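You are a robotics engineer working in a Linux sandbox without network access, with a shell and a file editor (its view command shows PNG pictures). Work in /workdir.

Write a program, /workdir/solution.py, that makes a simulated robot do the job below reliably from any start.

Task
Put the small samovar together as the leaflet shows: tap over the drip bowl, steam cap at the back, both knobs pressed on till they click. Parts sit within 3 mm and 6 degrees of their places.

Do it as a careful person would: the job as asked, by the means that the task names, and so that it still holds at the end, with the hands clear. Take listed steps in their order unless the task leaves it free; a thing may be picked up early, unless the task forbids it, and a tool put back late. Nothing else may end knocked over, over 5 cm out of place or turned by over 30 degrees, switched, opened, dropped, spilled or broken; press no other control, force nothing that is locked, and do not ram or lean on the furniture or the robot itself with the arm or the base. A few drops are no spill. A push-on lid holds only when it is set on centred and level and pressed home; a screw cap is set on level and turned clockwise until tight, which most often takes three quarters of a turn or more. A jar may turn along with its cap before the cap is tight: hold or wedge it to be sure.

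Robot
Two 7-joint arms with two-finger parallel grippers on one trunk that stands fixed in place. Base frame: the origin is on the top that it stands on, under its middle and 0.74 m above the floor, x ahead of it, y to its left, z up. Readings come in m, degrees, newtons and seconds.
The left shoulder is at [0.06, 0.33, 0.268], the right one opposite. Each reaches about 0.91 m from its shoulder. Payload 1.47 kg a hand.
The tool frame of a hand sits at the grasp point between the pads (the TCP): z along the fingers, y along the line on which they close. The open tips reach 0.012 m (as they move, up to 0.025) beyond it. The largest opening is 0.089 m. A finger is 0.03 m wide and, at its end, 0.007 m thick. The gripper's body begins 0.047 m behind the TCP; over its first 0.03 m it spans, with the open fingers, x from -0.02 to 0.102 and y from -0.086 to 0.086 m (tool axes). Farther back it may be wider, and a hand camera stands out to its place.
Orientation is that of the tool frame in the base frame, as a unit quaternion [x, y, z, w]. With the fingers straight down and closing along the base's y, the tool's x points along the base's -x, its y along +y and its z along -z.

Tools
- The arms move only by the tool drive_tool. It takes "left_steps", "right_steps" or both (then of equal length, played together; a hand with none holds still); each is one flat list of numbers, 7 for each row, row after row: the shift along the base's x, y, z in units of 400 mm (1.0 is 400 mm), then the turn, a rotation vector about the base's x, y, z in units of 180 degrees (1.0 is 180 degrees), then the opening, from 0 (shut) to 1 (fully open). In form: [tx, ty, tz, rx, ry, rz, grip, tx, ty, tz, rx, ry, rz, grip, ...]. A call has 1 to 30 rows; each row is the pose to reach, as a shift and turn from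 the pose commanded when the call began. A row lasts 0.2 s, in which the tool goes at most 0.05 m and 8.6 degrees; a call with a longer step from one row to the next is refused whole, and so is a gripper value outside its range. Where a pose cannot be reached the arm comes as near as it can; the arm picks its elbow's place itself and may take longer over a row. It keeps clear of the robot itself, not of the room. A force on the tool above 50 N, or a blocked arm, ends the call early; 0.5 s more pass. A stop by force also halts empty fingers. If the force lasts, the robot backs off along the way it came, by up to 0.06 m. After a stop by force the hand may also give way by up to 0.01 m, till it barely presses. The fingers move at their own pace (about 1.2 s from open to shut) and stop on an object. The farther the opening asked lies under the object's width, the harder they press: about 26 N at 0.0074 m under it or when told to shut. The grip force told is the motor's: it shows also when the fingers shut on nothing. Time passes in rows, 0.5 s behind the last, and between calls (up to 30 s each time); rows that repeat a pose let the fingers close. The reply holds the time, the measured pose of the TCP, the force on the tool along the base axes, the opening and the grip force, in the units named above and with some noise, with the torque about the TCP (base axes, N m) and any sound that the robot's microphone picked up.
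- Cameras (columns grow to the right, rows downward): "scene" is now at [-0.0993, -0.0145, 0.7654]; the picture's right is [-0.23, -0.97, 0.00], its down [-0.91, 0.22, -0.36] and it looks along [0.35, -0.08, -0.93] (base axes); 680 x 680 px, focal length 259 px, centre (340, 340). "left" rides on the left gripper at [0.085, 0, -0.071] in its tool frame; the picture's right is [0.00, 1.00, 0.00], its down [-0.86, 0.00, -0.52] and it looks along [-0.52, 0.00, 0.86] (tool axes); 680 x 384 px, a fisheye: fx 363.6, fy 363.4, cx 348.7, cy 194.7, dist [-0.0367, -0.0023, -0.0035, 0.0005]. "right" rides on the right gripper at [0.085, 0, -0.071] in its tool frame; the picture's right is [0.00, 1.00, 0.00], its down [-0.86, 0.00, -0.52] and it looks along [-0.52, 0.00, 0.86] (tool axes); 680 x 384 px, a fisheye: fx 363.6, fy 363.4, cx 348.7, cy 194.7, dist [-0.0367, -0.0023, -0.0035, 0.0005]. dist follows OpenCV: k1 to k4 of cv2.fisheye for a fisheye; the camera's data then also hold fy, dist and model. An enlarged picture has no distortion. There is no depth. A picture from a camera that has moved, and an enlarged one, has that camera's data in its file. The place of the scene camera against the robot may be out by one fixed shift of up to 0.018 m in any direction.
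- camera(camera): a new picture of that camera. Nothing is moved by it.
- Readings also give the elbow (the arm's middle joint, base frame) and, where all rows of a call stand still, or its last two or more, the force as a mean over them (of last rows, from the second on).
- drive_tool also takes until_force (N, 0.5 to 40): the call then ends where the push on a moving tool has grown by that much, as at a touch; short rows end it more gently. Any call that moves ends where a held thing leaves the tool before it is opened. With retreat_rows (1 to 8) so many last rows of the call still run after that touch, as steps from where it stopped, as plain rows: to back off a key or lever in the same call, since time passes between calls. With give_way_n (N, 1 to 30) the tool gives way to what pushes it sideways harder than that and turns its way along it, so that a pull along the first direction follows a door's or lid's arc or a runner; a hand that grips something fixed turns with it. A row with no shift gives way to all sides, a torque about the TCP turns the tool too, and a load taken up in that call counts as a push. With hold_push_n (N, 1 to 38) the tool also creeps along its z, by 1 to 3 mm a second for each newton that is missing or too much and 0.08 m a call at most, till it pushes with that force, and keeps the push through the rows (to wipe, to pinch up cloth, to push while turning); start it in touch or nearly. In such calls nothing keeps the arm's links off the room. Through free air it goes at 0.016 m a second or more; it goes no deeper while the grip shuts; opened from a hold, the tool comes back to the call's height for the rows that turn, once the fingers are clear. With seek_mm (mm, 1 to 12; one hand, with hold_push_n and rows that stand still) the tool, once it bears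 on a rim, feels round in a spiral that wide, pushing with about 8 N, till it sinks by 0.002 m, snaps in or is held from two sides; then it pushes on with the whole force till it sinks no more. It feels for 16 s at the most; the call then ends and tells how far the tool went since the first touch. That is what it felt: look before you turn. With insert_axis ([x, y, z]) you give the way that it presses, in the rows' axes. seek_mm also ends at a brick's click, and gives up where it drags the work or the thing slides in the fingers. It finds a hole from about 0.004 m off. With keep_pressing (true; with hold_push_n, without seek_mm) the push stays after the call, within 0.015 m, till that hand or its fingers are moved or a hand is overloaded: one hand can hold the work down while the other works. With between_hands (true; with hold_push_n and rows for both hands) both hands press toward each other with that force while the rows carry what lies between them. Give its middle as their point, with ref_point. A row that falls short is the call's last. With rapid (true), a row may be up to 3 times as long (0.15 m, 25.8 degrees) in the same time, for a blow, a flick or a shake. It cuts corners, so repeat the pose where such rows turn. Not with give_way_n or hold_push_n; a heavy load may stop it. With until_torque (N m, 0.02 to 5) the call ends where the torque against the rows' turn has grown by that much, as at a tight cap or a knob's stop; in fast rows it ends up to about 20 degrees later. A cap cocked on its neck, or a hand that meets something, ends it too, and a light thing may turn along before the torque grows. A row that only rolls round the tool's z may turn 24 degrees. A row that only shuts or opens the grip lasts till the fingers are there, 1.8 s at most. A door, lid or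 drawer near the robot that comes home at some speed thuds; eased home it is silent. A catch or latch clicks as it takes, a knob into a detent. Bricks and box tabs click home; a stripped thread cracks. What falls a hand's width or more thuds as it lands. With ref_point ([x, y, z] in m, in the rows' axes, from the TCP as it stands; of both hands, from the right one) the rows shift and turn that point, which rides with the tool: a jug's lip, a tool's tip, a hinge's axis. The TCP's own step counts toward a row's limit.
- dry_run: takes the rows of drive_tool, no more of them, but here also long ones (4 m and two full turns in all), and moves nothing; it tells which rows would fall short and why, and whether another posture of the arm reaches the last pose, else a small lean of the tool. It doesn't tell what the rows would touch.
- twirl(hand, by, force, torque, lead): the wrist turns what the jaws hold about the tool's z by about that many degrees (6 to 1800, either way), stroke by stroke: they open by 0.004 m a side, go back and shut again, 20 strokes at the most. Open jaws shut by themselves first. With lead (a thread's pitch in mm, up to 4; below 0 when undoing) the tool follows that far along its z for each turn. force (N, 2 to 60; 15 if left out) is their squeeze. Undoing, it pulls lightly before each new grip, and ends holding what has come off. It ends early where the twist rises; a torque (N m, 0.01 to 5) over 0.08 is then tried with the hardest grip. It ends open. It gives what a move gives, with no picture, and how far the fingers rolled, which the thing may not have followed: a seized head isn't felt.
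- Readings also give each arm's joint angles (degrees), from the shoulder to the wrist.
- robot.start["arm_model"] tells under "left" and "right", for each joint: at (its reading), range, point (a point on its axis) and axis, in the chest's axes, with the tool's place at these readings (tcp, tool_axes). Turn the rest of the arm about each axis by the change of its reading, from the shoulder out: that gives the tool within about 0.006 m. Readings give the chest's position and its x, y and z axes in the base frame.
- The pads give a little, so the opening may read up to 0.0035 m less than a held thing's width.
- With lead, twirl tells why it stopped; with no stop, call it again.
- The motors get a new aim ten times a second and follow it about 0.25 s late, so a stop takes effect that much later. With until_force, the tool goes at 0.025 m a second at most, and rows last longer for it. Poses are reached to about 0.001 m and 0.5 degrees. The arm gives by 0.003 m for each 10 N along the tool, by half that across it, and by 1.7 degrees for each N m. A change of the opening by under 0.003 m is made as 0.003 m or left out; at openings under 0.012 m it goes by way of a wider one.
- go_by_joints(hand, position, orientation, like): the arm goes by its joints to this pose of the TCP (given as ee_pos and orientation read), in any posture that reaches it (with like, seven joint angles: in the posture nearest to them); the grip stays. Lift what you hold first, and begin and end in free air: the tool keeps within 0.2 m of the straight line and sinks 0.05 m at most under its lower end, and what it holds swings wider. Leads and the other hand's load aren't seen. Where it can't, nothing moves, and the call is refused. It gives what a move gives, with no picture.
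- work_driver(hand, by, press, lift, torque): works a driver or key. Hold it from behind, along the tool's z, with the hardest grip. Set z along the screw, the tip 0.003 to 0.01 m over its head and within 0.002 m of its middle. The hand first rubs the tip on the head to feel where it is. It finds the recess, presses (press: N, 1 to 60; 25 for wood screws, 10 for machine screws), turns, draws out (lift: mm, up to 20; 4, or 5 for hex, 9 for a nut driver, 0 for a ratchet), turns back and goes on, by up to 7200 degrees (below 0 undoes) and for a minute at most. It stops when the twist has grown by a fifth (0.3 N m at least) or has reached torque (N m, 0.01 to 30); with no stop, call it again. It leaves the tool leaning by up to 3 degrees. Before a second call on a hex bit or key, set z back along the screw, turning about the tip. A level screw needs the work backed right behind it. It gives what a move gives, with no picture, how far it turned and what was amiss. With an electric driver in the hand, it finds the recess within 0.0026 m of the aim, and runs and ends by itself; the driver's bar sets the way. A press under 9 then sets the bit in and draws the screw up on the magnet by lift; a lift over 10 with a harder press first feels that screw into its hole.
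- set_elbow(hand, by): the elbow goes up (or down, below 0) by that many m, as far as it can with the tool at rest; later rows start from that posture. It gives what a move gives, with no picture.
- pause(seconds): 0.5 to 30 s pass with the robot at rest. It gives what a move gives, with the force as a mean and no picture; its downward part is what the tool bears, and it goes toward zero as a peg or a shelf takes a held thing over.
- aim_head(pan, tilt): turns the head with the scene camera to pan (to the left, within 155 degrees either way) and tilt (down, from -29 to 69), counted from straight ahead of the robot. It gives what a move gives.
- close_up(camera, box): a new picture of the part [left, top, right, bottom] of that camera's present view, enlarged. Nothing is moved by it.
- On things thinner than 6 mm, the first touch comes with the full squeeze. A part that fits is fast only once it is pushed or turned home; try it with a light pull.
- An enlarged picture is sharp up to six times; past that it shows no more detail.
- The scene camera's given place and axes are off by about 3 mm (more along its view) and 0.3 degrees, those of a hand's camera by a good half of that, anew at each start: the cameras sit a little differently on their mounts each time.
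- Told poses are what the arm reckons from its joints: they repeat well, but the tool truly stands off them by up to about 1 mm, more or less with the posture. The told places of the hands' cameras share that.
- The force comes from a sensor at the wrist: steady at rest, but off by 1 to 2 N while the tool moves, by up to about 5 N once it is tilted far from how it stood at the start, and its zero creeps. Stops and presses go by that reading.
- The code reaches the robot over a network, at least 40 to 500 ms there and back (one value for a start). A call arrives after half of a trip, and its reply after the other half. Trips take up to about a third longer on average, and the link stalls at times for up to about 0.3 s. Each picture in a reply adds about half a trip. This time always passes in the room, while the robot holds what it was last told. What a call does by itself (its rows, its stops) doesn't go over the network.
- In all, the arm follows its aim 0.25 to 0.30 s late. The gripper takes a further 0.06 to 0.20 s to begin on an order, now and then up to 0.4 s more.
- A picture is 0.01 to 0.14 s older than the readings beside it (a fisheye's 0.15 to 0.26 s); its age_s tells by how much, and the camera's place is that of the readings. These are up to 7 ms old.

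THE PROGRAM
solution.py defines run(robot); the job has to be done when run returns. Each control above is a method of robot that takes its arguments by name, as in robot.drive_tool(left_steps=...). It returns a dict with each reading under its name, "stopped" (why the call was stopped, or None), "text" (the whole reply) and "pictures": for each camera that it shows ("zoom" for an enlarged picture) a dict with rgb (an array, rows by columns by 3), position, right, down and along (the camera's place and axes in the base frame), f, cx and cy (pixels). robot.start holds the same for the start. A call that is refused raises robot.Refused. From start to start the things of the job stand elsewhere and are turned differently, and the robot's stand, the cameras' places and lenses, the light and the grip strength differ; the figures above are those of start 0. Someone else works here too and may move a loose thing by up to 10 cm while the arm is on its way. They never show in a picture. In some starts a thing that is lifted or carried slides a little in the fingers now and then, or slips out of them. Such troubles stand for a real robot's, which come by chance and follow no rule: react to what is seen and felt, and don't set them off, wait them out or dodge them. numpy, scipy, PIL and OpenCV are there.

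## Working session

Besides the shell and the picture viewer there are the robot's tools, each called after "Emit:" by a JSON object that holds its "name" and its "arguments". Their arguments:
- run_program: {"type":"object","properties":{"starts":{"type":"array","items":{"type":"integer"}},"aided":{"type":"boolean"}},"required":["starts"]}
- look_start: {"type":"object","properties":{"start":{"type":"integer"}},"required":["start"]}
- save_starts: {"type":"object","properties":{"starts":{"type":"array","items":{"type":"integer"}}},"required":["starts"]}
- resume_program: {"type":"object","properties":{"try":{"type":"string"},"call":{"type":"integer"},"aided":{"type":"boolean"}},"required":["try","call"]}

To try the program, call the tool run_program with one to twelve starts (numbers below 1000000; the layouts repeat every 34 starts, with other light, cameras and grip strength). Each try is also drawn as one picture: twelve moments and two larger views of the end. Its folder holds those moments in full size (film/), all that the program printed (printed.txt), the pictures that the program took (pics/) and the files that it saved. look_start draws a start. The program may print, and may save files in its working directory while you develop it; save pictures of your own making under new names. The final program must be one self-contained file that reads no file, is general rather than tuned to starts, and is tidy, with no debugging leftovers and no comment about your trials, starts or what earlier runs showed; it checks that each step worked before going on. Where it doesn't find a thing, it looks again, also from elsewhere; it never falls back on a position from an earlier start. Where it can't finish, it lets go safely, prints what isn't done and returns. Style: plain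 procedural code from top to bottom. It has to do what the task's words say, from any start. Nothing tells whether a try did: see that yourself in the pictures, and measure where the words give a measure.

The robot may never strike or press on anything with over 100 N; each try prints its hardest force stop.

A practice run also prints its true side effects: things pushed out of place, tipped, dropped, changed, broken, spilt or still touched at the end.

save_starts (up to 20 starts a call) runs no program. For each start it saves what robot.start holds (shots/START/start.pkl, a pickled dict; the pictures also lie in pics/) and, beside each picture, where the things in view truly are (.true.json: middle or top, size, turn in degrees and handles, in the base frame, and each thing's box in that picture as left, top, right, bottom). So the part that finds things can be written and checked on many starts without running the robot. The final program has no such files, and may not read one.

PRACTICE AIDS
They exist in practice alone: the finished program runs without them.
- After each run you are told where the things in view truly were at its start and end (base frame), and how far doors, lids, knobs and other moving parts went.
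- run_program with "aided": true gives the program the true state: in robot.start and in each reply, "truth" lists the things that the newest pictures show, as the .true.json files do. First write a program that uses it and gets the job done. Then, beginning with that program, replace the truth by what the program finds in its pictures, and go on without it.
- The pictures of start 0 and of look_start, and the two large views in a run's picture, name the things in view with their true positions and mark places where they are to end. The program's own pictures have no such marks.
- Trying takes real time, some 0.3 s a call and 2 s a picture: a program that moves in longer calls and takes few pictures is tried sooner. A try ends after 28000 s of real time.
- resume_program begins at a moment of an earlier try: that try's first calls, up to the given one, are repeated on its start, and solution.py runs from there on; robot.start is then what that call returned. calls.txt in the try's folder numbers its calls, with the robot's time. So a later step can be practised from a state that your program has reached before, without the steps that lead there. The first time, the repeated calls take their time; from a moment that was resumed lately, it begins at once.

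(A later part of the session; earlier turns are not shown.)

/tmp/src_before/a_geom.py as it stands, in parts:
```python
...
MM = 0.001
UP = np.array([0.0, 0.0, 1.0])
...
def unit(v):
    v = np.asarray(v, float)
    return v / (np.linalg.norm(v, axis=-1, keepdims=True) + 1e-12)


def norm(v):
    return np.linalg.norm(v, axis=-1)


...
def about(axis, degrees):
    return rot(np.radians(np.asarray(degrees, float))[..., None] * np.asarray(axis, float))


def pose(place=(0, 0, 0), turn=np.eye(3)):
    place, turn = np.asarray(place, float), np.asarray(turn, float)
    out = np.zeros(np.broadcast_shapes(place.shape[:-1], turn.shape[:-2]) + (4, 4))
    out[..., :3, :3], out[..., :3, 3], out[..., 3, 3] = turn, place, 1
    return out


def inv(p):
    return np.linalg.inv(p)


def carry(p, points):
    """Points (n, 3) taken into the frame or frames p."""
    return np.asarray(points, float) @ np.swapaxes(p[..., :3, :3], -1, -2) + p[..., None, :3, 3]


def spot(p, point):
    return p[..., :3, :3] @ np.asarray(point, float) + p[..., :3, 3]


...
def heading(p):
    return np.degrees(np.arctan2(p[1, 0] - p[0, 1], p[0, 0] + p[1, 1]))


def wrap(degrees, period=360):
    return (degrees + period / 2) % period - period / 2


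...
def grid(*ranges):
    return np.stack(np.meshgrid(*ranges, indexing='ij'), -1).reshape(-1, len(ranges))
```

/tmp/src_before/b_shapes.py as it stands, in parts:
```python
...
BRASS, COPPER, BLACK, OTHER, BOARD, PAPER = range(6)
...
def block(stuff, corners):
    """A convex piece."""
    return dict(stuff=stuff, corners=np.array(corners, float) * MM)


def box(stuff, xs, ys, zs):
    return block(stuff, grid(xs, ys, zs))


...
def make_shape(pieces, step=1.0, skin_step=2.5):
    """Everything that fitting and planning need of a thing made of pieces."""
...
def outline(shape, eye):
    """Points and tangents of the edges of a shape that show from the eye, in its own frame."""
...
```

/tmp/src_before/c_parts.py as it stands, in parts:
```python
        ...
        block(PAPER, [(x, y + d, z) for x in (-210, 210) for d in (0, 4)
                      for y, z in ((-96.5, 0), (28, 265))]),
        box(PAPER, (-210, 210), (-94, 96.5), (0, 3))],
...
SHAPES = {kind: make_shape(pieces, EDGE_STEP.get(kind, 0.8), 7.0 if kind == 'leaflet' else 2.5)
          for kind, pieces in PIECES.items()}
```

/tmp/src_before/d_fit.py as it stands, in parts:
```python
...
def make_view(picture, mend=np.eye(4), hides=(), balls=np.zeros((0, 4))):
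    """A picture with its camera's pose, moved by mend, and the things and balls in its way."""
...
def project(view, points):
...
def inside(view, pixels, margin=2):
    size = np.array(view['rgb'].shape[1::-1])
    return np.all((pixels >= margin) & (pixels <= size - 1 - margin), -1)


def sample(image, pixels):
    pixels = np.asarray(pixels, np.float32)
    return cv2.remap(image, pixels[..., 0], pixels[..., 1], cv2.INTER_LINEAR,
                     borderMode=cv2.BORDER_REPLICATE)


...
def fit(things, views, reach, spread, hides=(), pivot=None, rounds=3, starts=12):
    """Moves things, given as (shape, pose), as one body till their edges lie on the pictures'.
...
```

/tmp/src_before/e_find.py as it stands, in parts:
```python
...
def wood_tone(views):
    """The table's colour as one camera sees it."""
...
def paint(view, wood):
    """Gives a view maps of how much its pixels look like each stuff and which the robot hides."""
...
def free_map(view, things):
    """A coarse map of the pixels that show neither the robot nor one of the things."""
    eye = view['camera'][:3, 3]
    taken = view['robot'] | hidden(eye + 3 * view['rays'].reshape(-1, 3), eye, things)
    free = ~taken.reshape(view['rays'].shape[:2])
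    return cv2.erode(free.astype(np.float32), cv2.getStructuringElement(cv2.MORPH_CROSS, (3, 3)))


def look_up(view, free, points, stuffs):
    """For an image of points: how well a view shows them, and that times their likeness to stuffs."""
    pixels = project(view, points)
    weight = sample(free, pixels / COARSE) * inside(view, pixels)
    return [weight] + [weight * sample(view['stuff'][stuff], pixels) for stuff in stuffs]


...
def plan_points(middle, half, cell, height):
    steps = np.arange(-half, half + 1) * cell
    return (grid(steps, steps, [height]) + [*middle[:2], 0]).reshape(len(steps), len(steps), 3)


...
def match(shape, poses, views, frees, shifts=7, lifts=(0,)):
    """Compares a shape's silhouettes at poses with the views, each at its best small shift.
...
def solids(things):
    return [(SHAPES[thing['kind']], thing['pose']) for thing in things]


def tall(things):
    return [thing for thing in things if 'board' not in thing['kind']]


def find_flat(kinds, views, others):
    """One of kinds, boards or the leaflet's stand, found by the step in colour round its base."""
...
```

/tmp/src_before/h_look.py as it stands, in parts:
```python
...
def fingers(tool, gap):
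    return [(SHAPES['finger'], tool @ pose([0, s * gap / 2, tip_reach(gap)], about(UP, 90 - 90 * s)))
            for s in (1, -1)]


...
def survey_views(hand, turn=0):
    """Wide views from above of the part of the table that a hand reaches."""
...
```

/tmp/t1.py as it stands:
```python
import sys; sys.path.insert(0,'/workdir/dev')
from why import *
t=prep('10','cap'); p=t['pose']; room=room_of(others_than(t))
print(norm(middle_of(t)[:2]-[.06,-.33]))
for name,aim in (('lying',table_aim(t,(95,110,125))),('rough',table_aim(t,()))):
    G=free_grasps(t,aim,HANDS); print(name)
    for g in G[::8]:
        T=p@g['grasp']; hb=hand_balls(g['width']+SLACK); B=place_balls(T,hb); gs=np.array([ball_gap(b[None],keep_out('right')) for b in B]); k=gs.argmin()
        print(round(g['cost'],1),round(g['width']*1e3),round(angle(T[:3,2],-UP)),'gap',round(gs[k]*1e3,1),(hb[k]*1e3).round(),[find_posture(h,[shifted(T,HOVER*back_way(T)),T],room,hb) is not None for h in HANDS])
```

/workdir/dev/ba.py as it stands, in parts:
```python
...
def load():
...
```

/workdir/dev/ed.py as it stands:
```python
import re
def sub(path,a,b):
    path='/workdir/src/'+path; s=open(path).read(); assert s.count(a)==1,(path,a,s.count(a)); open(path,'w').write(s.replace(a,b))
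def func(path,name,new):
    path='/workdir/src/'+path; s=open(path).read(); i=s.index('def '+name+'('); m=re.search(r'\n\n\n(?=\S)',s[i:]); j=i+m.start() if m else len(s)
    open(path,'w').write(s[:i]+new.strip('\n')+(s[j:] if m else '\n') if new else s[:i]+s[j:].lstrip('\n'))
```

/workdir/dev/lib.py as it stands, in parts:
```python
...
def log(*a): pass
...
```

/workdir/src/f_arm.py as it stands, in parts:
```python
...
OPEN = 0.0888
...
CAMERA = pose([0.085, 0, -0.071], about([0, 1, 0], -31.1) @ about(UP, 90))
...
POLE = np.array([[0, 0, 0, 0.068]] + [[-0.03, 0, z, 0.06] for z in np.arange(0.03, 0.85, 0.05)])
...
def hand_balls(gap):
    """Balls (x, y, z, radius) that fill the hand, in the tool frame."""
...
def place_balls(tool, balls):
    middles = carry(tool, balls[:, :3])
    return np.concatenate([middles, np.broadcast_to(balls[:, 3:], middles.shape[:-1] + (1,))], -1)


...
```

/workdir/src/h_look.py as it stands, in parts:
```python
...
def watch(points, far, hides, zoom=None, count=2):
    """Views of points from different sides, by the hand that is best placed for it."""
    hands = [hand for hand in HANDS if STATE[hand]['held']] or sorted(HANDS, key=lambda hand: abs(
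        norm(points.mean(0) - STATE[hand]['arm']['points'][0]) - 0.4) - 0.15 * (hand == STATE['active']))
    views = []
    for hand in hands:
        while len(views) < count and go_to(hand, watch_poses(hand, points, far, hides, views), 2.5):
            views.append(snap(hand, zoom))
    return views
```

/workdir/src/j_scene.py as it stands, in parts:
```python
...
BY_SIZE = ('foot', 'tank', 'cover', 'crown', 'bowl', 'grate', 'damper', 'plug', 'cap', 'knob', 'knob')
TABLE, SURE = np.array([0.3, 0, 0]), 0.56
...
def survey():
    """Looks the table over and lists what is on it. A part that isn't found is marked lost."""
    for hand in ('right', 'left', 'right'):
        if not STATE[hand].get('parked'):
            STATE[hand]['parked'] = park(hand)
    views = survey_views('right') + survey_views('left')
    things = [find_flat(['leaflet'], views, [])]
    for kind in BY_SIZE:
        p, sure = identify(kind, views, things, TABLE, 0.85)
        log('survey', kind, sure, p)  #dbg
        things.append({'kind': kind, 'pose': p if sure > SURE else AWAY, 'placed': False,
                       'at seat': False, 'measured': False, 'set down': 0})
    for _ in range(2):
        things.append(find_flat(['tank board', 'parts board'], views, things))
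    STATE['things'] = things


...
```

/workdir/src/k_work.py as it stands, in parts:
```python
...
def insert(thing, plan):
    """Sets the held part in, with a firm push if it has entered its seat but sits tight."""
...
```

View /tmp/a.png

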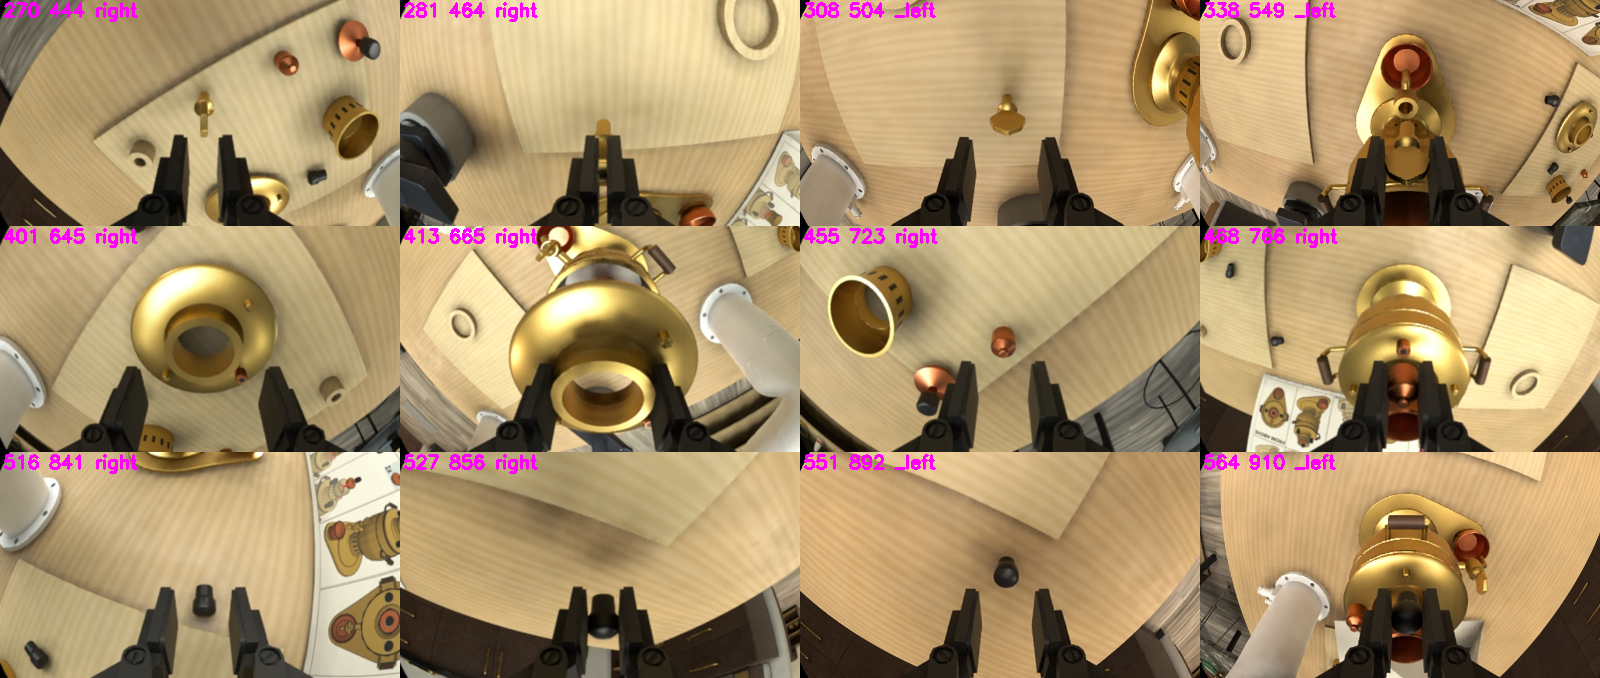

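View /tmp/b.png

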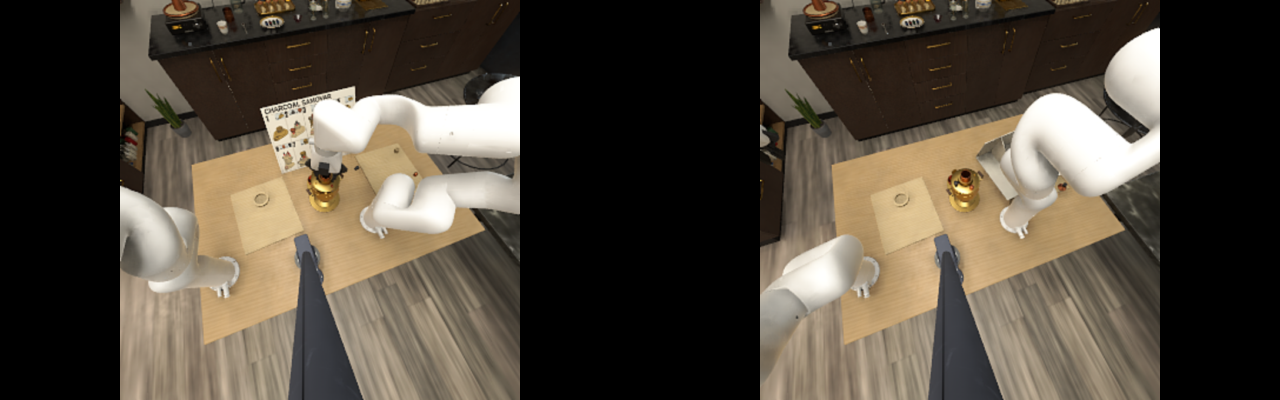

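```bash
cd /workdir/dev && cat data.py | head -30; cat ../runs/033_start26/pics/020_right.json | head -c 700; echo; head -14 ../runs/033_start26/log.txt | cut -c1-120; awk '$2>=770 && $2<=826' ../runs/033_start26/calls.txt | tr '\n' ';'; ls ../runs/033_start26/pics | grep png | awk -F_ '$1>=516 && $1<=564' | tr '\n' ' '
```

```text
from lib import *
from t1 import tp
import glob
RUNS=sorted([os.path.basename(os.path.dirname(f)) for f in glob.glob('../runs/01[01]_*/views.pkl')],key=lambda r:int(r.split('start')[1]))
def thaw(d):
    v=dict(d); v['image']=cv2.GaussianBlur(d['rgb'].astype(np.float32),(0,0),0.9); v['hides']=fingers(d['tool'],d['width']); return v
def load(run):
    D,T=pickle.load(open(f'../runs/{run}/views.pkl','rb'))
    return [thaw(d) for d in D if d['tag']=='survey'],[thaw(d) for d in D if d['tag'] not in('survey','finger')],T
def refs(run):
    S,C,T=load(run); out=[]
    for t in T:
        kind=KIND.get(t['name'])
        if not kind: continue
        vs=[v for v in C if v['tag']==kind and norm(v['target']-t['centre'])<0.01]; s=SHAPES[kind]
        mid=np.array([0,-{'tank':.025,'foot':.0295}.get(kind,0),t['size'][2]/2])
        if t['tilt']==0: cands=[tp(t,kind)]
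        else: cands=[pose(t['centre'],about(UP,a)@about([0,1,0],t['tilt'])@about(UP,b))@pose(-mid) for a in range(0,360,20) for b in {'plug':[0,90],'tank':range(0,360,20),'cover':[t['yaw']-a]}.get(kind,[0])]
        if not vs: out.append(dict(kind=kind,pose=cands[0],t=t,q=0)); continue
        res=[]
        for p in cands:
            m,q=fit([(s,p)],vs,0.003,[0.001]*3+([.3,.3,1] if t['tilt']==0 else [6,6,6]),rounds=3 if len(cands)<100 else 1,starts=4); res.append((q,m@p))
        q,p=max(res,key=lambda r:r[0]); m,q=fit([(s,p)],vs,0.002,[.001]*3+[2]*3); out.append(dict(kind=kind,pose=m@p,t=t,q=q))
    return out
if __name__=='__main__':
    R={}
    for run in RUNS:
        R[run]=refs(run); print(run,' '.join(f"{o['kind']}:{o['q']:.2f}"+(f"({o['t']['tilt']}/{angle(o['pose'][:3,2],UP):.0f})" if o['t']['tilt'] else '') for o in R[run]),flush=True)
    pickle.dump(R,open('refs.pkl','wb'))
{"position": [0.2814, -0.0455, 0.4796], "right": [0.7862, -0.618, 0.0041], "down": [-0.6132, -0.7793, 0.1288], "along": [-0.0764, -0.1037, -0.9917], "f": 363.6, "cx": 348.7, "cy": 194.7, "fy": 363.4, "dist": [-0.0367, -0.0023, -0.0035, 0.0005], "model": "fisheye", "age_s": 0.249}
63 survey foot 0.83 [0.2335 -0.1584 0.0004 t0.5 y103.2]
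63 survey tank 0.80 [0.3849 0.1742 0.0090 t0.2 y-88.5]
63 survey cover 0.77 [0.3055 -0.4730 0.0094 t0.9 y-179.4]
63 survey crown 0.72 [0.1568 -0.5355 0.0090 t1.0 y-0.0]
63 survey bowl 0.84 [0.1567 0.1467 0.0096 t2.9 y-0.5]
63 survey grate 0.80 [0.1328 0.0139 0.0087 t1.0 y0.1]
63 survey damper 0.67 [0.1210 -0.6168 0.0003 t0.6 y0.0]
63 survey plug 0.67 [0.2731 -0.6343 0.0072 t0.7 y60.7]
63 survey cap 0.62 [0.1988 -0.6204 0.0176 t124.0 y-2.3]
63 survey knob 0.75 [0.3322 -0.3594 0.0092 t88.7 y15.3]
63 survey knob 0.74 [0.1970 -0.4669 0.0222 t111.6 y6.4]
98 path left 4 [85 5.00 -12.00 115 1.00 60 -137]
110 inspect foot 2 0.89 0.88 [0.2334 -0.1597 -0.0002 t0.2 y103.0]
126 inspect grate 2 0.81 0.72 [0.1326 0.0135 0.0093 t0.0 y0.0]
471 770.7 s drive_tool;472 772.5 s drive_tool;473 774.6 s drive_tool;474 776.4 s go_by_joints;475 778.1 s go_by_joints;476 779.8 s go_by_joints;477 781.4 s go_by_joints;478 782.3 s drive_tool;479 782.5 s camera;480 782.9 s close_up;481 784.5 s drive_tool;482 786.9 s drive_tool;483 788.6 s drive_tool;484 790.2 s drive_tool;485 792.8 s go_by_joints;486 795.3 s go_by_joints;487 797.8 s go_by_joints;488 799.5 s drive_tool;489 801.9 s go_by_joints;490 803.5 s go_by_joints;491 805.8 s go_by_joints;492 807.5 s drive_tool;493 807.8 s close_up;494 809.8 s go_by_joints;495 811.5 s go_by_joints;496 813.2 s go_by_joints;497 814.2 s drive_tool;498 814.4 s close_up;499 818.8 s drive_tool;500 820.5 s go_by_joints;501 821.5 s drive_tool;502 821.7 s camera;503 822.1 s close_up;504 823.7 s drive_tool;516_right.png 517_zoom.png 527_right.png 528_zoom.png 542_zoom.png 547_zoom.png 551_left.png 552_zoom.png 564_left.png 
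```

```bash
cd /workdir/dev && cat > leaf.py <<'E'
from lib import *
import glob,json
def pic(f):
    d=json.load(open(f[:-4]+'.json')); d['rgb']=cv2.imread(f)[:,:,::-1].copy(); return d
def survey_of(run):
    F=sorted([(int(f.split('/')[-1].split('_')[0]),f) for f in glob.glob(f'/workdir/runs/{run}/pics/*.png')])
    F=[f for n,f in F if n>0 and 'zoom' not in f][:8]; V=[]
    for hand in ('right','left'):
        vs=[]
        for f in F:
            if hand in f.split('/')[-1]:
                v=make_view(pic(f)); tool=v['camera']@inv(CAMERA); own=hand_balls(OPEN); own=own[(own[:,3]>.008)&(own[:,0]<.04)]
                v['hides']=fingers(tool,OPEN); v['balls']=np.vstack([place_balls(tool,own),POLE]+[[[.06,y,z,.055] for z in np.arange(0,.3,.03)] for y in(.33,-.33)]); vs.append(v)
        w=wood_tone(vs); V+=[paint(v,w) for v in vs]
    return V
if __name__=='__main__':
  for run in sys.argv[1:]:
    V=survey_of(run); L=find_flat(['leaflet'],V,[]); p=L['pose']; print(run,p[:3,3].round(3),round(heading(p),1),round(L['sure'],2),flush=True)
E
export OMP_NUM_THREADS=1 OPENBLAS_NUM_THREADS=1; python leaf.py 033_start26 033_start20 033_start22 033_start23 033_start24 033_start25 033_start27 033_start21; ls ../runs/033_start26 | grep -v jpg
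```

```text
033_start26 [ 0.772 -0.616  0.   ] -88.8 0.37
033_start20 [ 0.632 -0.151  0.   ] -88.9 0.8
033_start22 [ 0.631 -0.216  0.   ] -89.9 0.79
033_start23 [ 0.579 -0.165  0.   ] -90.0 0.78
033_start24 [ 0.63  -0.216  0.   ] -90.1 0.74
033_start25 [0.579 0.034 0.   ] -90.1 0.76
033_start27 [ 0.634 -0.249  0.   ] -90.0 0.77
033_start21 [0.576 0.087 0.   ] -90.6 0.74
calls.txt
film
film.png
log.txt
pics
printed.txt
solution.py
```

```bash
cd /workdir/dev && export OMP_NUM_THREADS=1 OPENBLAS_NUM_THREADS=1 && python - <<'E'
from leaf import *
V=survey_of('033_start26'); ims=[]
for v in V:
    im=v['rgb'][:,:,::-1].copy(); m=(v['stuff'][PAPER]*255).astype(np.uint8)
    p=pose([.528,-.215,0],about(UP,-90)); s=SHAPES['leaflet']
    for u in project(v,carry(p,outline(s,spot(inv(p),v['camera'][:3,3]))[0])): cv2.circle(im,(int(u[0]),int(u[1])),1,(0,255,0),-1)
    ims.append(cv2.resize(np.vstack([im,np.dstack([m]*3)]),None,fx=.58,fy=.58))
cv2.imwrite('/tmp/a.png',np.vstack([np.hstack(ims[:4]),np.hstack(ims[4:])]))
E
```

```text
(no output)
```

View /tmp/a.png

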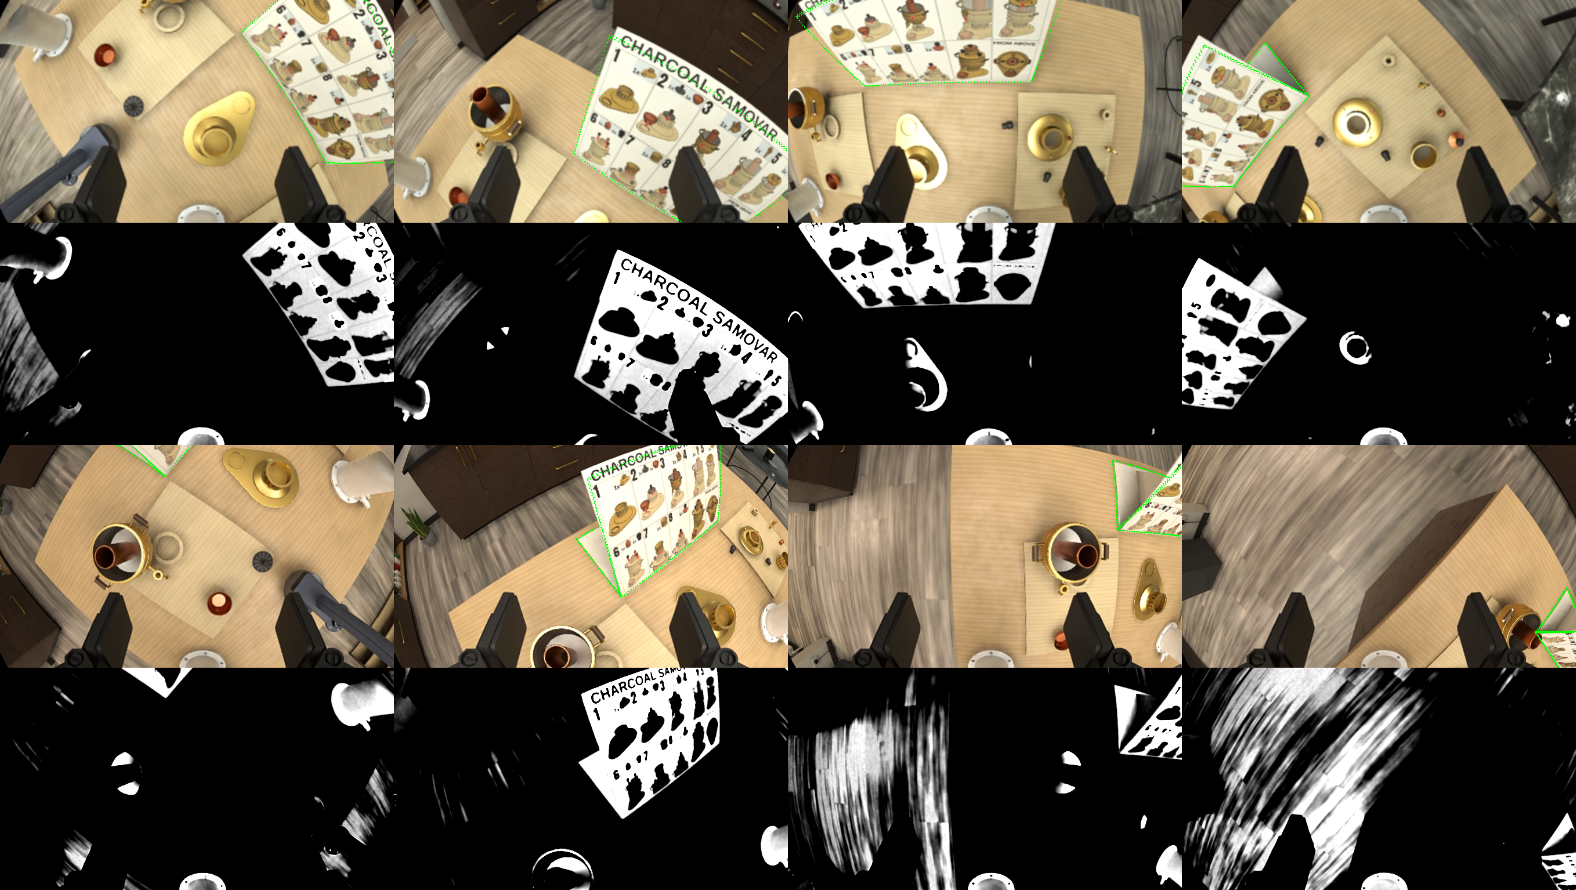

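```bash
cd /workdir/dev && export OMP_NUM_THREADS=1 OPENBLAS_NUM_THREADS=1 && cat > /tmp/t3.py <<'E'
import sys; sys.path.insert(0,'/workdir/dev')
from leaf import *
R={'033_start26':(.528,-.215,-90),'033_start23':(.578,-.165,-90),'033_start25':(.578,.035,-90),'033_start22':(.628,-.215,-90),'032_start10':(.578,.135,-90)}
V={r:survey_of(r) for r in R}
for tz in (255,265,275):
  row=[]
  for ty in (-10,-4,2,8,14,20,28):
    s=make_shape([block(PAPER,[(x,y+d,z) for x in(-210,210) for d in(0,4) for y,z in((-96.5,0),(ty,tz))]),box(PAPER,(-210,210),(-94,96.5),(0,3))],7,30)
    row.append(np.mean([fit([(s,pose([x,y,0],about(UP,a)))],V[r],5*MM,[2*MM,2*MM,0,0,0,.5],rounds=2,starts=4)[1] for r,(x,y,a) in R.items()]))
  print(tz,np.round(row,3))
E
python /tmp/t3.py; grep -h -A12 leaflet ../shots/0/pics/*scene.true.json | tr -d ' \n' | cut -c1-400
```

```text
255 [0.639 0.665 0.671 0.688 0.73  0.756 0.789]
265 [0.651 0.661 0.691 0.711 0.721 0.727 0.744]
275 [0.666 0.688 0.684 0.693 0.697 0.707 0.738]
{"time_s":0.0,"things":[{"name":"samovarfoot","centre":[0.243,-0.113,0.03],"size":[0.143,0.202,0.06],"yaw":106.0,"tilt":0,"foot_top_z":[0.0,0.06],"box":[321,296,368,350]},{"name":"samovartank","centre":[0.416,0.191,0.089],"size":[0.164,0.164,0.16],"yaw":27.0,"tilt":0,"foot_top_z":[0.009,0.169],"box":[202,262,260,308]},{"name":"dripbowl","centre":[0.156,0.25,0.024],"size":[0.056,0.053,0.03],"yaw":1
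```

```bash
cd /workdir/dev && export OMP_NUM_THREADS=1 OPENBLAS_NUM_THREADS=1 && cat > /tmp/t4.py <<'E'
import sys; sys.path.insert(0,'/workdir/dev')
from leaf import *
R={'033_start26':(.528,-.215,-90),'033_start23':(.578,-.165,-90),'033_start25':(.578,.035,-90),'033_start22':(.628,-.215,-90),'032_start10':(.578,.135,-90)}
V={r:survey_of(r) for r in R}
# step in paper-ness across the top edge and the two slanted side edges
def score(ty,tz):
    out=[]
    for r,(x,y,a) in R.items():
        p=pose([x,y,0],about(UP,a)); lo=np.array([0,-.0965,0]); hi=np.array([0,ty*MM,tz*MM]); u=unit(hi-lo)
        xs=np.linspace(-.2,.2,30)[:,None]*[1,0,0]; ks=np.linspace(.5,.97,15)[:,None]*(hi-lo)+lo
        I=np.vstack([hi-.002*u+xs,ks+[.208,0,0],ks-[.208,0,0]]); O=np.vstack([hi+.002*u+xs,ks+[.213,0,0],ks-[.213,0,0]])
        for v in V[r]:
            a_,b_=project(v,carry(p,I)),project(v,carry(p,O)); k=inside(v,a_)&inside(v,b_)
            out+=list((sample(v['stuff'][PAPER],a_[None])-sample(v['stuff'][PAPER],b_[None]))[0][k])
    return np.mean(out)
print('   ',np.arange(-25,45,5))
for tz in range(250,292,4): print(tz,np.round([score(ty,tz) for ty in np.arange(-25,45,5)],2))
E
python /tmp/t4.py; grep -h -A14 leaflet ../shots/0/pics/*scene.true.json | tr -d ' \n' | grep -o '"name":"samovarleaflet[^}]*'
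```

```text
    [-25 -20 -15 -10  -5   0   5  10  15  20  25  30  35  40]
250 [-0.01 -0.02 -0.01  0.01  0.04  0.05  0.04  0.02 -0.   -0.01  0.03  0.13  0.34  0.47]
254 [-0.01 -0.02  0.01  0.02  0.04  0.05  0.02  0.01 -0.01 -0.02  0.05  0.15  0.24  0.39]
258 [-0.01 -0.    0.01  0.03  0.03  0.03 -0.   -0.01 -0.02  0.01  0.09  0.1   0.15  0.3 ]
262 [-0.01  0.01  0.02  0.01  0.03 -0.   -0.01 -0.03  0.01  0.07  0.07  0.05  0.09  0.23]
266 [-0.    0.02  0.01  0.01 -0.01 -0.01 -0.02 -0.    0.06  0.04  0.04  0.04  0.07  0.12]
270 [ 0.02  0.02  0.01  0.   -0.01 -0.03  0.    0.06  0.05  0.02  0.01  0.03  0.02  0.09]
274 [ 0.02  0.01  0.   -0.02 -0.03  0.    0.04  0.03  0.03  0.01  0.03 -0.02  0.02  0.21]
278 [ 0.01  0.01 -0.   -0.03 -0.02  0.03  0.03  0.02  0.    0.02 -0.03  0.    0.15  0.25]
282 [ 0.01 -0.01 -0.02 -0.01  0.01  0.03  0.02  0.01  0.02 -0.04 -0.    0.14  0.19  0.11]
286 [ 0.01 -0.01 -0.02  0.02  0.03  0.01 -0.    0.03 -0.05 -0.    0.15  0.16  0.07  0.05]
290 [-0.02 -0.02  0.02  0.04 -0.   -0.01 -0.01 -0.04  0.01  0.14  0.13  0.06  0.02  0.03]
"name":"samovarleaflet","centre":[0.581,-0.151,0.133],"size":[0.42,0.193,0.265],"yaw":-89.0,"tilt":0,"foot_top_z":[0.0,0.265],"box":[253,146,393,272]
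```

```bash
cd /workdir/dev && export OMP_NUM_THREADS=1 OPENBLAS_NUM_THREADS=1 && sed -i 's/np.arange(-25,45,5)/np.arange(34,82,4)/g; s/range(250,292,4)/range(238,274,3)/' /tmp/t4.py && python /tmp/t4.py
```

```text
    [34 38 42 46 50 54 58 62 66 70 74 78]
238 [ 0.39  0.4   0.31  0.25  0.17  0.09  0.03 -0.   -0.02 -0.04 -0.09 -0.06]
241 [ 0.35  0.45  0.41  0.3   0.17  0.08  0.02  0.01 -0.02 -0.08 -0.06 -0.01]
244 [ 0.32  0.48  0.48  0.32  0.2   0.08  0.05  0.02 -0.05 -0.05 -0.01  0.08]
247 [ 0.3   0.48  0.51  0.37  0.23  0.12  0.07 -0.01 -0.03  0.01  0.09  0.16]
250 [0.3  0.42 0.5  0.42 0.28 0.18 0.06 0.01 0.04 0.09 0.18 0.04]
253 [0.25 0.34 0.46 0.45 0.34 0.21 0.08 0.07 0.11 0.21 0.07 0.04]
256 [0.17 0.27 0.4  0.49 0.4  0.23 0.16 0.16 0.25 0.12 0.06 0.01]
259 [ 0.11  0.21  0.36  0.47  0.43  0.32  0.29  0.33  0.19  0.08  0.02 -0.01]
262 [ 0.08  0.17  0.29  0.41  0.49  0.47  0.48  0.29  0.13  0.05  0.02 -0.01]
265 [0.07 0.12 0.2  0.37 0.57 0.67 0.48 0.26 0.11 0.06 0.03 0.01]
268 [0.05 0.05 0.17 0.39 0.67 0.67 0.44 0.26 0.15 0.08 0.04 0.02]
271 [0.01 0.04 0.2  0.47 0.6  0.59 0.47 0.32 0.2  0.1  0.05 0.03]
```

```bash
cd /workdir && cat > /tmp/e4.py <<'E'
import sys; sys.path.insert(0,'/workdir/dev')
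from ed import *
sub('c_parts.py','(28, 265)','(52, 265)')
func('e_find.py','find_flat','''
def best_fit(guesses, views, hides, reach):
    """Of guesses, given as (kind, pose on the table), the one whose edges fit the views best."""
    fits = []
    for kind, p in guesses:
        move, found = fit([(SHAPES[kind], p)], views, reach, [0.6 * reach] * 2 + [0, 0, 0, 3], hides, rounds=5)
        fits.append({'kind': kind, 'pose': move @ p, 'sure': found, 'placed': False})
    return max(fits, key=lambda thing: thing['sure'])


def find_leaflet(views):
    """The leaflet on its stand: a slope that shows paper in all views, with none round it."""
    across, up = grid(np.linspace(-1.2, 1.2, 9), np.linspace(-0.1, 1.1, 7)).T
    points = np.c_[210 * across, 148.5 * up - 96.5, 265 * up] * MM
    inner = (np.abs(across) < 1) & (np.abs(up - 0.5) < 0.5)
    x, y, yaw = grid(np.arange(0.3, 0.8, 0.02), np.arange(-0.6, 0.61, 0.03), range(-130, -49, 8)).T
    poses = pose(np.c_[x, y, 0 * x], about(UP, yaw))
    weight = paper = 0
    for view in views:
        smooth = dict(view, stuff=[cv2.morphologyEx(view['stuff'][PAPER], cv2.MORPH_CLOSE, np.ones((25, 25)))])
        maps = look_up(smooth, free_map(view, []), carry(poses, points), [0])
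        weight, paper = weight + maps[0], paper + maps[1]
    share = paper / (weight + 0.3)
    score = share[:, inner].mean(1) - share[:, ~inner].mean(1)
    return best_fit([('leaflet', p) for p in poses[np.argsort(-score)[:5]]], views, [], 25 * MM)


def find_board(views, others):
    """One of the two boards, found by the step in colour round its edge."""
    cell, hides, size = 5 * MM, solids(tall(others)), SHAPES['tank board']['hull'].max(0)[:2]
    points, local = plan_points([0.3, 0], 190, cell, 5 * MM), plan_points([0, 0], 55, cell, 0)
    weight = own = 0
    for view in views:
        maps = look_up(view, free_map(view, hides), points, [BOARD, OTHER])
        weight, own = weight + maps[0] * (1 - maps[2]), own + maps[1] * (1 - maps[2])
    apart = (points[..., 0] > 0.1) & (points[..., 0] < 0.8)
    for other in others:
        apart &= norm(points - other['pose'][:3, 3]) > (0.2 if 'board' in other['kind'] else 0)
    tries = []
    for yaw in range(0, 180, 3):
        flat, score = (local @ about(UP, yaw))[..., :2], 0
        for axis, sign in grid((0, 1), (-1, 1)):
            out = sign * flat[..., axis] - size[axis]
            within, means, seen = np.abs(flat[..., 1 - axis]) < size[1 - axis], [], 1
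            for band in (np.abs(out + 2 * cell) < 2 * cell, np.abs(out - 2 * cell) < 2 * cell):
                kernel = (band & within) / np.float32(np.sum(band & within))
                total = cv2.filter2D(weight, -1, kernel)
                means.append(cv2.filter2D(own, -1, kernel) / (total + 1e-3))
                seen = np.minimum(seen, total / 0.5)
            score = score + np.clip(means[0] - means[1], -0.1, 0.35) * seen
        best = np.unravel_index(np.argmax(score * apart), apart.shape)
        tries.append((score[best], pose(points[best] * [1, 1, 0], about(UP, yaw))))
    guess = max(tries, key=lambda t: t[0])[1] @ pose(turn=about(UP, [0, 180]))
    return best_fit([(kind, p) for kind in ('tank board', 'parts board') for p in guess], views, hides, 15 * MM)
''')
sub('j_scene.py','''    views = survey_views('right') + survey_views('left')
    things = [find_flat(['leaflet'], views, [])]
''','''    views = []
    for turn in (0, -15, 15):
        views += survey_views('right', turn) + survey_views('left', turn)
        things = [find_leaflet(views)]
        log('survey leaflet', things[0]['sure'], things[0]['pose'])  #dbg
        if things[0]['sure'] > SURE:
            break
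''')
sub('j_scene.py','''        things.append(find_flat(['tank board', 'parts board'], views, things))
''','''        things.append(find_board(views, things))
        log('survey board', things[-1]['sure'], things[-1]['kind'], things[-1]['pose'])  #dbg
''')
E
python /tmp/e4.py && python build.py dev/x_dbg.py && cat dev/lib.py && cat > dev/leaf2.py <<'E'
from leaf import *
import re
def truth(n):
    T={}
    for f in glob.glob(f'/workdir/shots/{n}/pics/*.true.json'):
        for t in json.load(open(f))['things']: T[t['name'].replace('samovar ','')]=t
    return T
for run in sys.argv[1:]:
    V=survey_of(run); T=truth(run.split('start')[1]); t0=time.time(); L=find_leaflet(V); dt=time.time()-t0; things=[L]
    for l in open(f'/workdir/runs/{run}/log.txt'):
        m=re.match(r'\d+ survey (\w+) \S+ \[(\S+) (\S+) (\S+) t(\S+) y(\S+)\]',l)
        if m and m[1] in BY_SIZE: things.append(dict(kind=m[1],pose=pose([float(m[i]) for i in(2,3,4)],about(UP,float(m[6])))))
    for _ in range(2): things.append(find_board(V,things))
    s=run+f' {dt:.0f}s'
    for o in (L,*things[-2:]):
        t=T.get(o['kind']); s+=f" | {o['kind'][:5]} {o['sure']:.2f} "+(f"d{norm(o['pose'][:2,3]-t['centre'][:2])*1e3:.0f} y{wrap(heading(o['pose'])-t['yaw']):.0f}" if t else f"{o['pose'][:2,3].round(3)} {heading(o['pose']):.0f}")
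    print(s,flush=True)
E
```

```text
import glob as _g,pickle,json,time,sys,os
for _f in sorted(_g.glob('/workdir/src/*.py')): exec(compile(open(_f).read(),_f,'exec'))
np.set_printoptions(precision=4,suppress=True,linewidth=200)
KIND={'samovar foot':'foot','samovar tank':'tank','drip bowl':'bowl','fire grate':'grate','tap plug':'plug','samovar cover':'cover','steam cap':'cap','samovar crown':'crown','flue damper':'damper','cover knob':'knob'}
def draw(view,things,im=None,colour=(0,255,0),gamma=0.7,scale=1):
    if im is None:
        im=(255*(view['rgb'][:,:,::-1]/255.)**gamma).astype(np.uint8); im=cv2.resize(im,None,fx=scale,fy=scale,interpolation=cv2.INTER_AREA if scale<1 else cv2.INTER_CUBIC)
    eye=view['camera'][:3,3]
    for k,(s,p) in enumerate(things):
        P=carry(p,outline(s,spot(inv(p),eye))[0]); P=P[~hidden(P,eye,view['hides']+things[:k]+things[k+1:])]
        for u in (project(view,P)+0.5)*scale-0.5:
            x,y=int(round(u[0])),int(round(u[1]))
            if 0<=x<im.shape[1] and 0<=y<im.shape[0]: im[y,x:x+2]=colour
    return im
def tile(ims,n,out='/tmp/a.png',size=None):
    if size: ims=[cv2.resize(i,None,fx=size/max(i.shape[:2]),fy=size/max(i.shape[:2]),interpolation=cv2.INTER_AREA) for i in ims]
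    h=max(i.shape[0] for i in ims); w=max(i.shape[1] for i in ims)
    ims=[np.pad(i,((0,h-i.shape[0]),(0,w-i.shape[1]),(0,0))) for i in ims]
    while len(ims)%n: ims.append(ims[0]*0)
    cv2.imwrite(out,np.vstack([np.hstack(ims[i:i+n]) for i in range(0,len(ims),n)]))
def label(im,t): cv2.putText(im,t,(3,14),0,0.45,(255,0,255),1); return im
def log(*a): pass
def show(*a): pass
```

Emit:
{"name": "save_starts", "arguments": {"starts": [20,21,22,23,24,25,26,27]}}

```text
shots/20: start.pkl, pics/000_scene.true.json, pics/000_right.true.json, pics/000_left.true.json
shots/21: start.pkl, pics/000_scene.true.json, pics/000_right.true.json, pics/000_left.true.json
shots/22: start.pkl, pics/000_scene.true.json, pics/000_right.true.json, pics/000_left.true.json
shots/23: start.pkl, pics/000_scene.true.json, pics/000_right.true.json, pics/000_left.true.json
shots/24: start.pkl, pics/000_scene.true.json, pics/000_right.true.json, pics/000_left.true.json
shots/25: start.pkl, pics/000_scene.true.json, pics/000_right.true.json, pics/000_left.true.json
shots/26: start.pkl, pics/000_scene.true.json, pics/000_right.true.json, pics/000_left.true.json
shots/27: start.pkl, pics/000_scene.true.json, pics/000_right.true.json, pics/000_left.true.json
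```

```bash
cd /workdir/dev && export OMP_NUM_THREADS=1 OPENBLAS_NUM_THREADS=1; R=$(cd ../runs; ls -d 033_* 032_* 030_start{2,3,4,6,7,8,13,14,17,18} 025_start{11,12}); A=$(echo $R | tr ' ' '\n' | awk 'NR%2'); B=$(echo $R | tr ' ' '\n' | awk 'NR%2==0'); python leaf2.py $A > /tmp/l0.txt 2>&1 & python leaf2.py $B > /tmp/l1.txt 2>&1; wait; sort /tmp/l0.txt /tmp/l1.txt
```

```text
025_start11 1s | leafl 0.82 d1 y1 | tank  0.83 d1 y-0 | parts 0.82 d1 y0
025_start12 1s | leafl 0.87 d1 y0 | parts 0.79 [ 0.359 -0.522] -90 | tank  0.85 d2 y-0
030_start13 1s | leafl 0.93 d3 y1 | parts 0.87 [ 0.361 -0.524] -90 | tank  0.85 d2 y-0
030_start14 1s | leafl 0.73 d4 y-0 | tank  0.85 d1 y-0 | parts 0.80 d4 y-0
030_start17 1s | leafl 0.78 d5 y0 | parts 0.88 d2 y0 | tank  0.78 d2 y-0
030_start18 1s | leafl 0.84 d2 y0 | parts 0.88 [ 0.349 -0.523] -96 | tank  0.81 d1 y-0
030_start2 1s | leafl 0.92 d1 y0 | parts 0.81 d4 y-0 | tank  0.83 d1 y-0
030_start3 1s | leafl 0.89 d2 y0 | tank  0.83 d2 y0 | parts 0.89 [ 0.351 -0.54 ] -85
030_start4 1s | leafl 0.84 d1 y0 | parts 0.86 d2 y0 | tank  0.77 d2 y-0
030_start6 1s | leafl 0.85 d2 y0 | tank  0.83 d2 y0 | parts 0.80 [ 0.356 -0.53 ] -89
030_start7 1s | leafl 0.85 d4 y-0 | tank  0.81 d1 y-0 | parts 0.87 [ 0.362 -0.524] -92
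030_start8 1s | leafl 0.78 d1 y0 | parts 0.90 [ 0.259 -0.524] -90 | tank  0.85 d2 y-0
032_start0 1s | leafl 0.87 d0 y-0 | parts 0.83 [ 0.308 -0.475] -89 | tank  0.87 d2 y0
032_start1 1s | leafl 0.82 d0 y-0 | parts 0.88 [ 0.364 -0.522] -90 | tank  0.84 d1 y0
032_start10 1s | leafl 0.85 d2 y-0 | tank  0.85 [0.312 0.453] -90 | parts 0.80 d3 y-0
032_start15 1s | leafl 0.82 d2 y0 | tank  0.86 d2 y-1 | parts 0.82 d2 y-0
032_start16 1s | leafl 0.81 d1 y-0 | tank  0.83 [0.304 0.317] -93 | parts 0.82 d2 y-0
032_start19 1s | leafl 0.83 d3 y0 | parts 0.85 d1 y-0 | tank  0.81 d1 y0
032_start5 1s | leafl 0.87 d1 y-0 | tank  0.79 [0.291 0.356] -91 | parts 0.80 d2 y0
032_start9 1s | leafl 0.95 d1 y-0 | parts 0.78 [ 0.31  -0.473] -90 | tank  0.87 d3 y0
033_start20 1s | leafl 0.92 d1 y0 | parts 0.87 [ 0.352 -0.525] -89 | tank  0.89 d3 y-1
033_start21 1s | leafl 0.83 [0.575 0.086] -91 | parts 0.89 d1 y0 | tank  0.80 d2 y-0
033_start22 1s | leafl 0.85 d2 y0 | parts 0.88 [ 0.342 -0.535] -88 | tank  0.86 d1 y-0
033_start23 1s | leafl 0.93 d0 y-0 | parts 0.87 [ 0.307 -0.45 ] -93 | tank  0.85 d1 y0
033_start24 1s | leafl 0.86 d0 y-0 | parts 0.79 d3 y1 | tank  0.77 d0 y0
033_start25 1s | leafl 0.91 d2 y-0 | parts 0.87 d2 y-0 | tank  0.86 d1 y-0
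033_start26 1s | leafl 0.74 d2 y0 | parts 0.88 [ 0.259 -0.525] -90 | tank  0.77 d2 y-1
033_start27 1s | leafl 0.85 d1 y0 | tank  0.87 d2 y0 | parts 0.79 d5 y0
```

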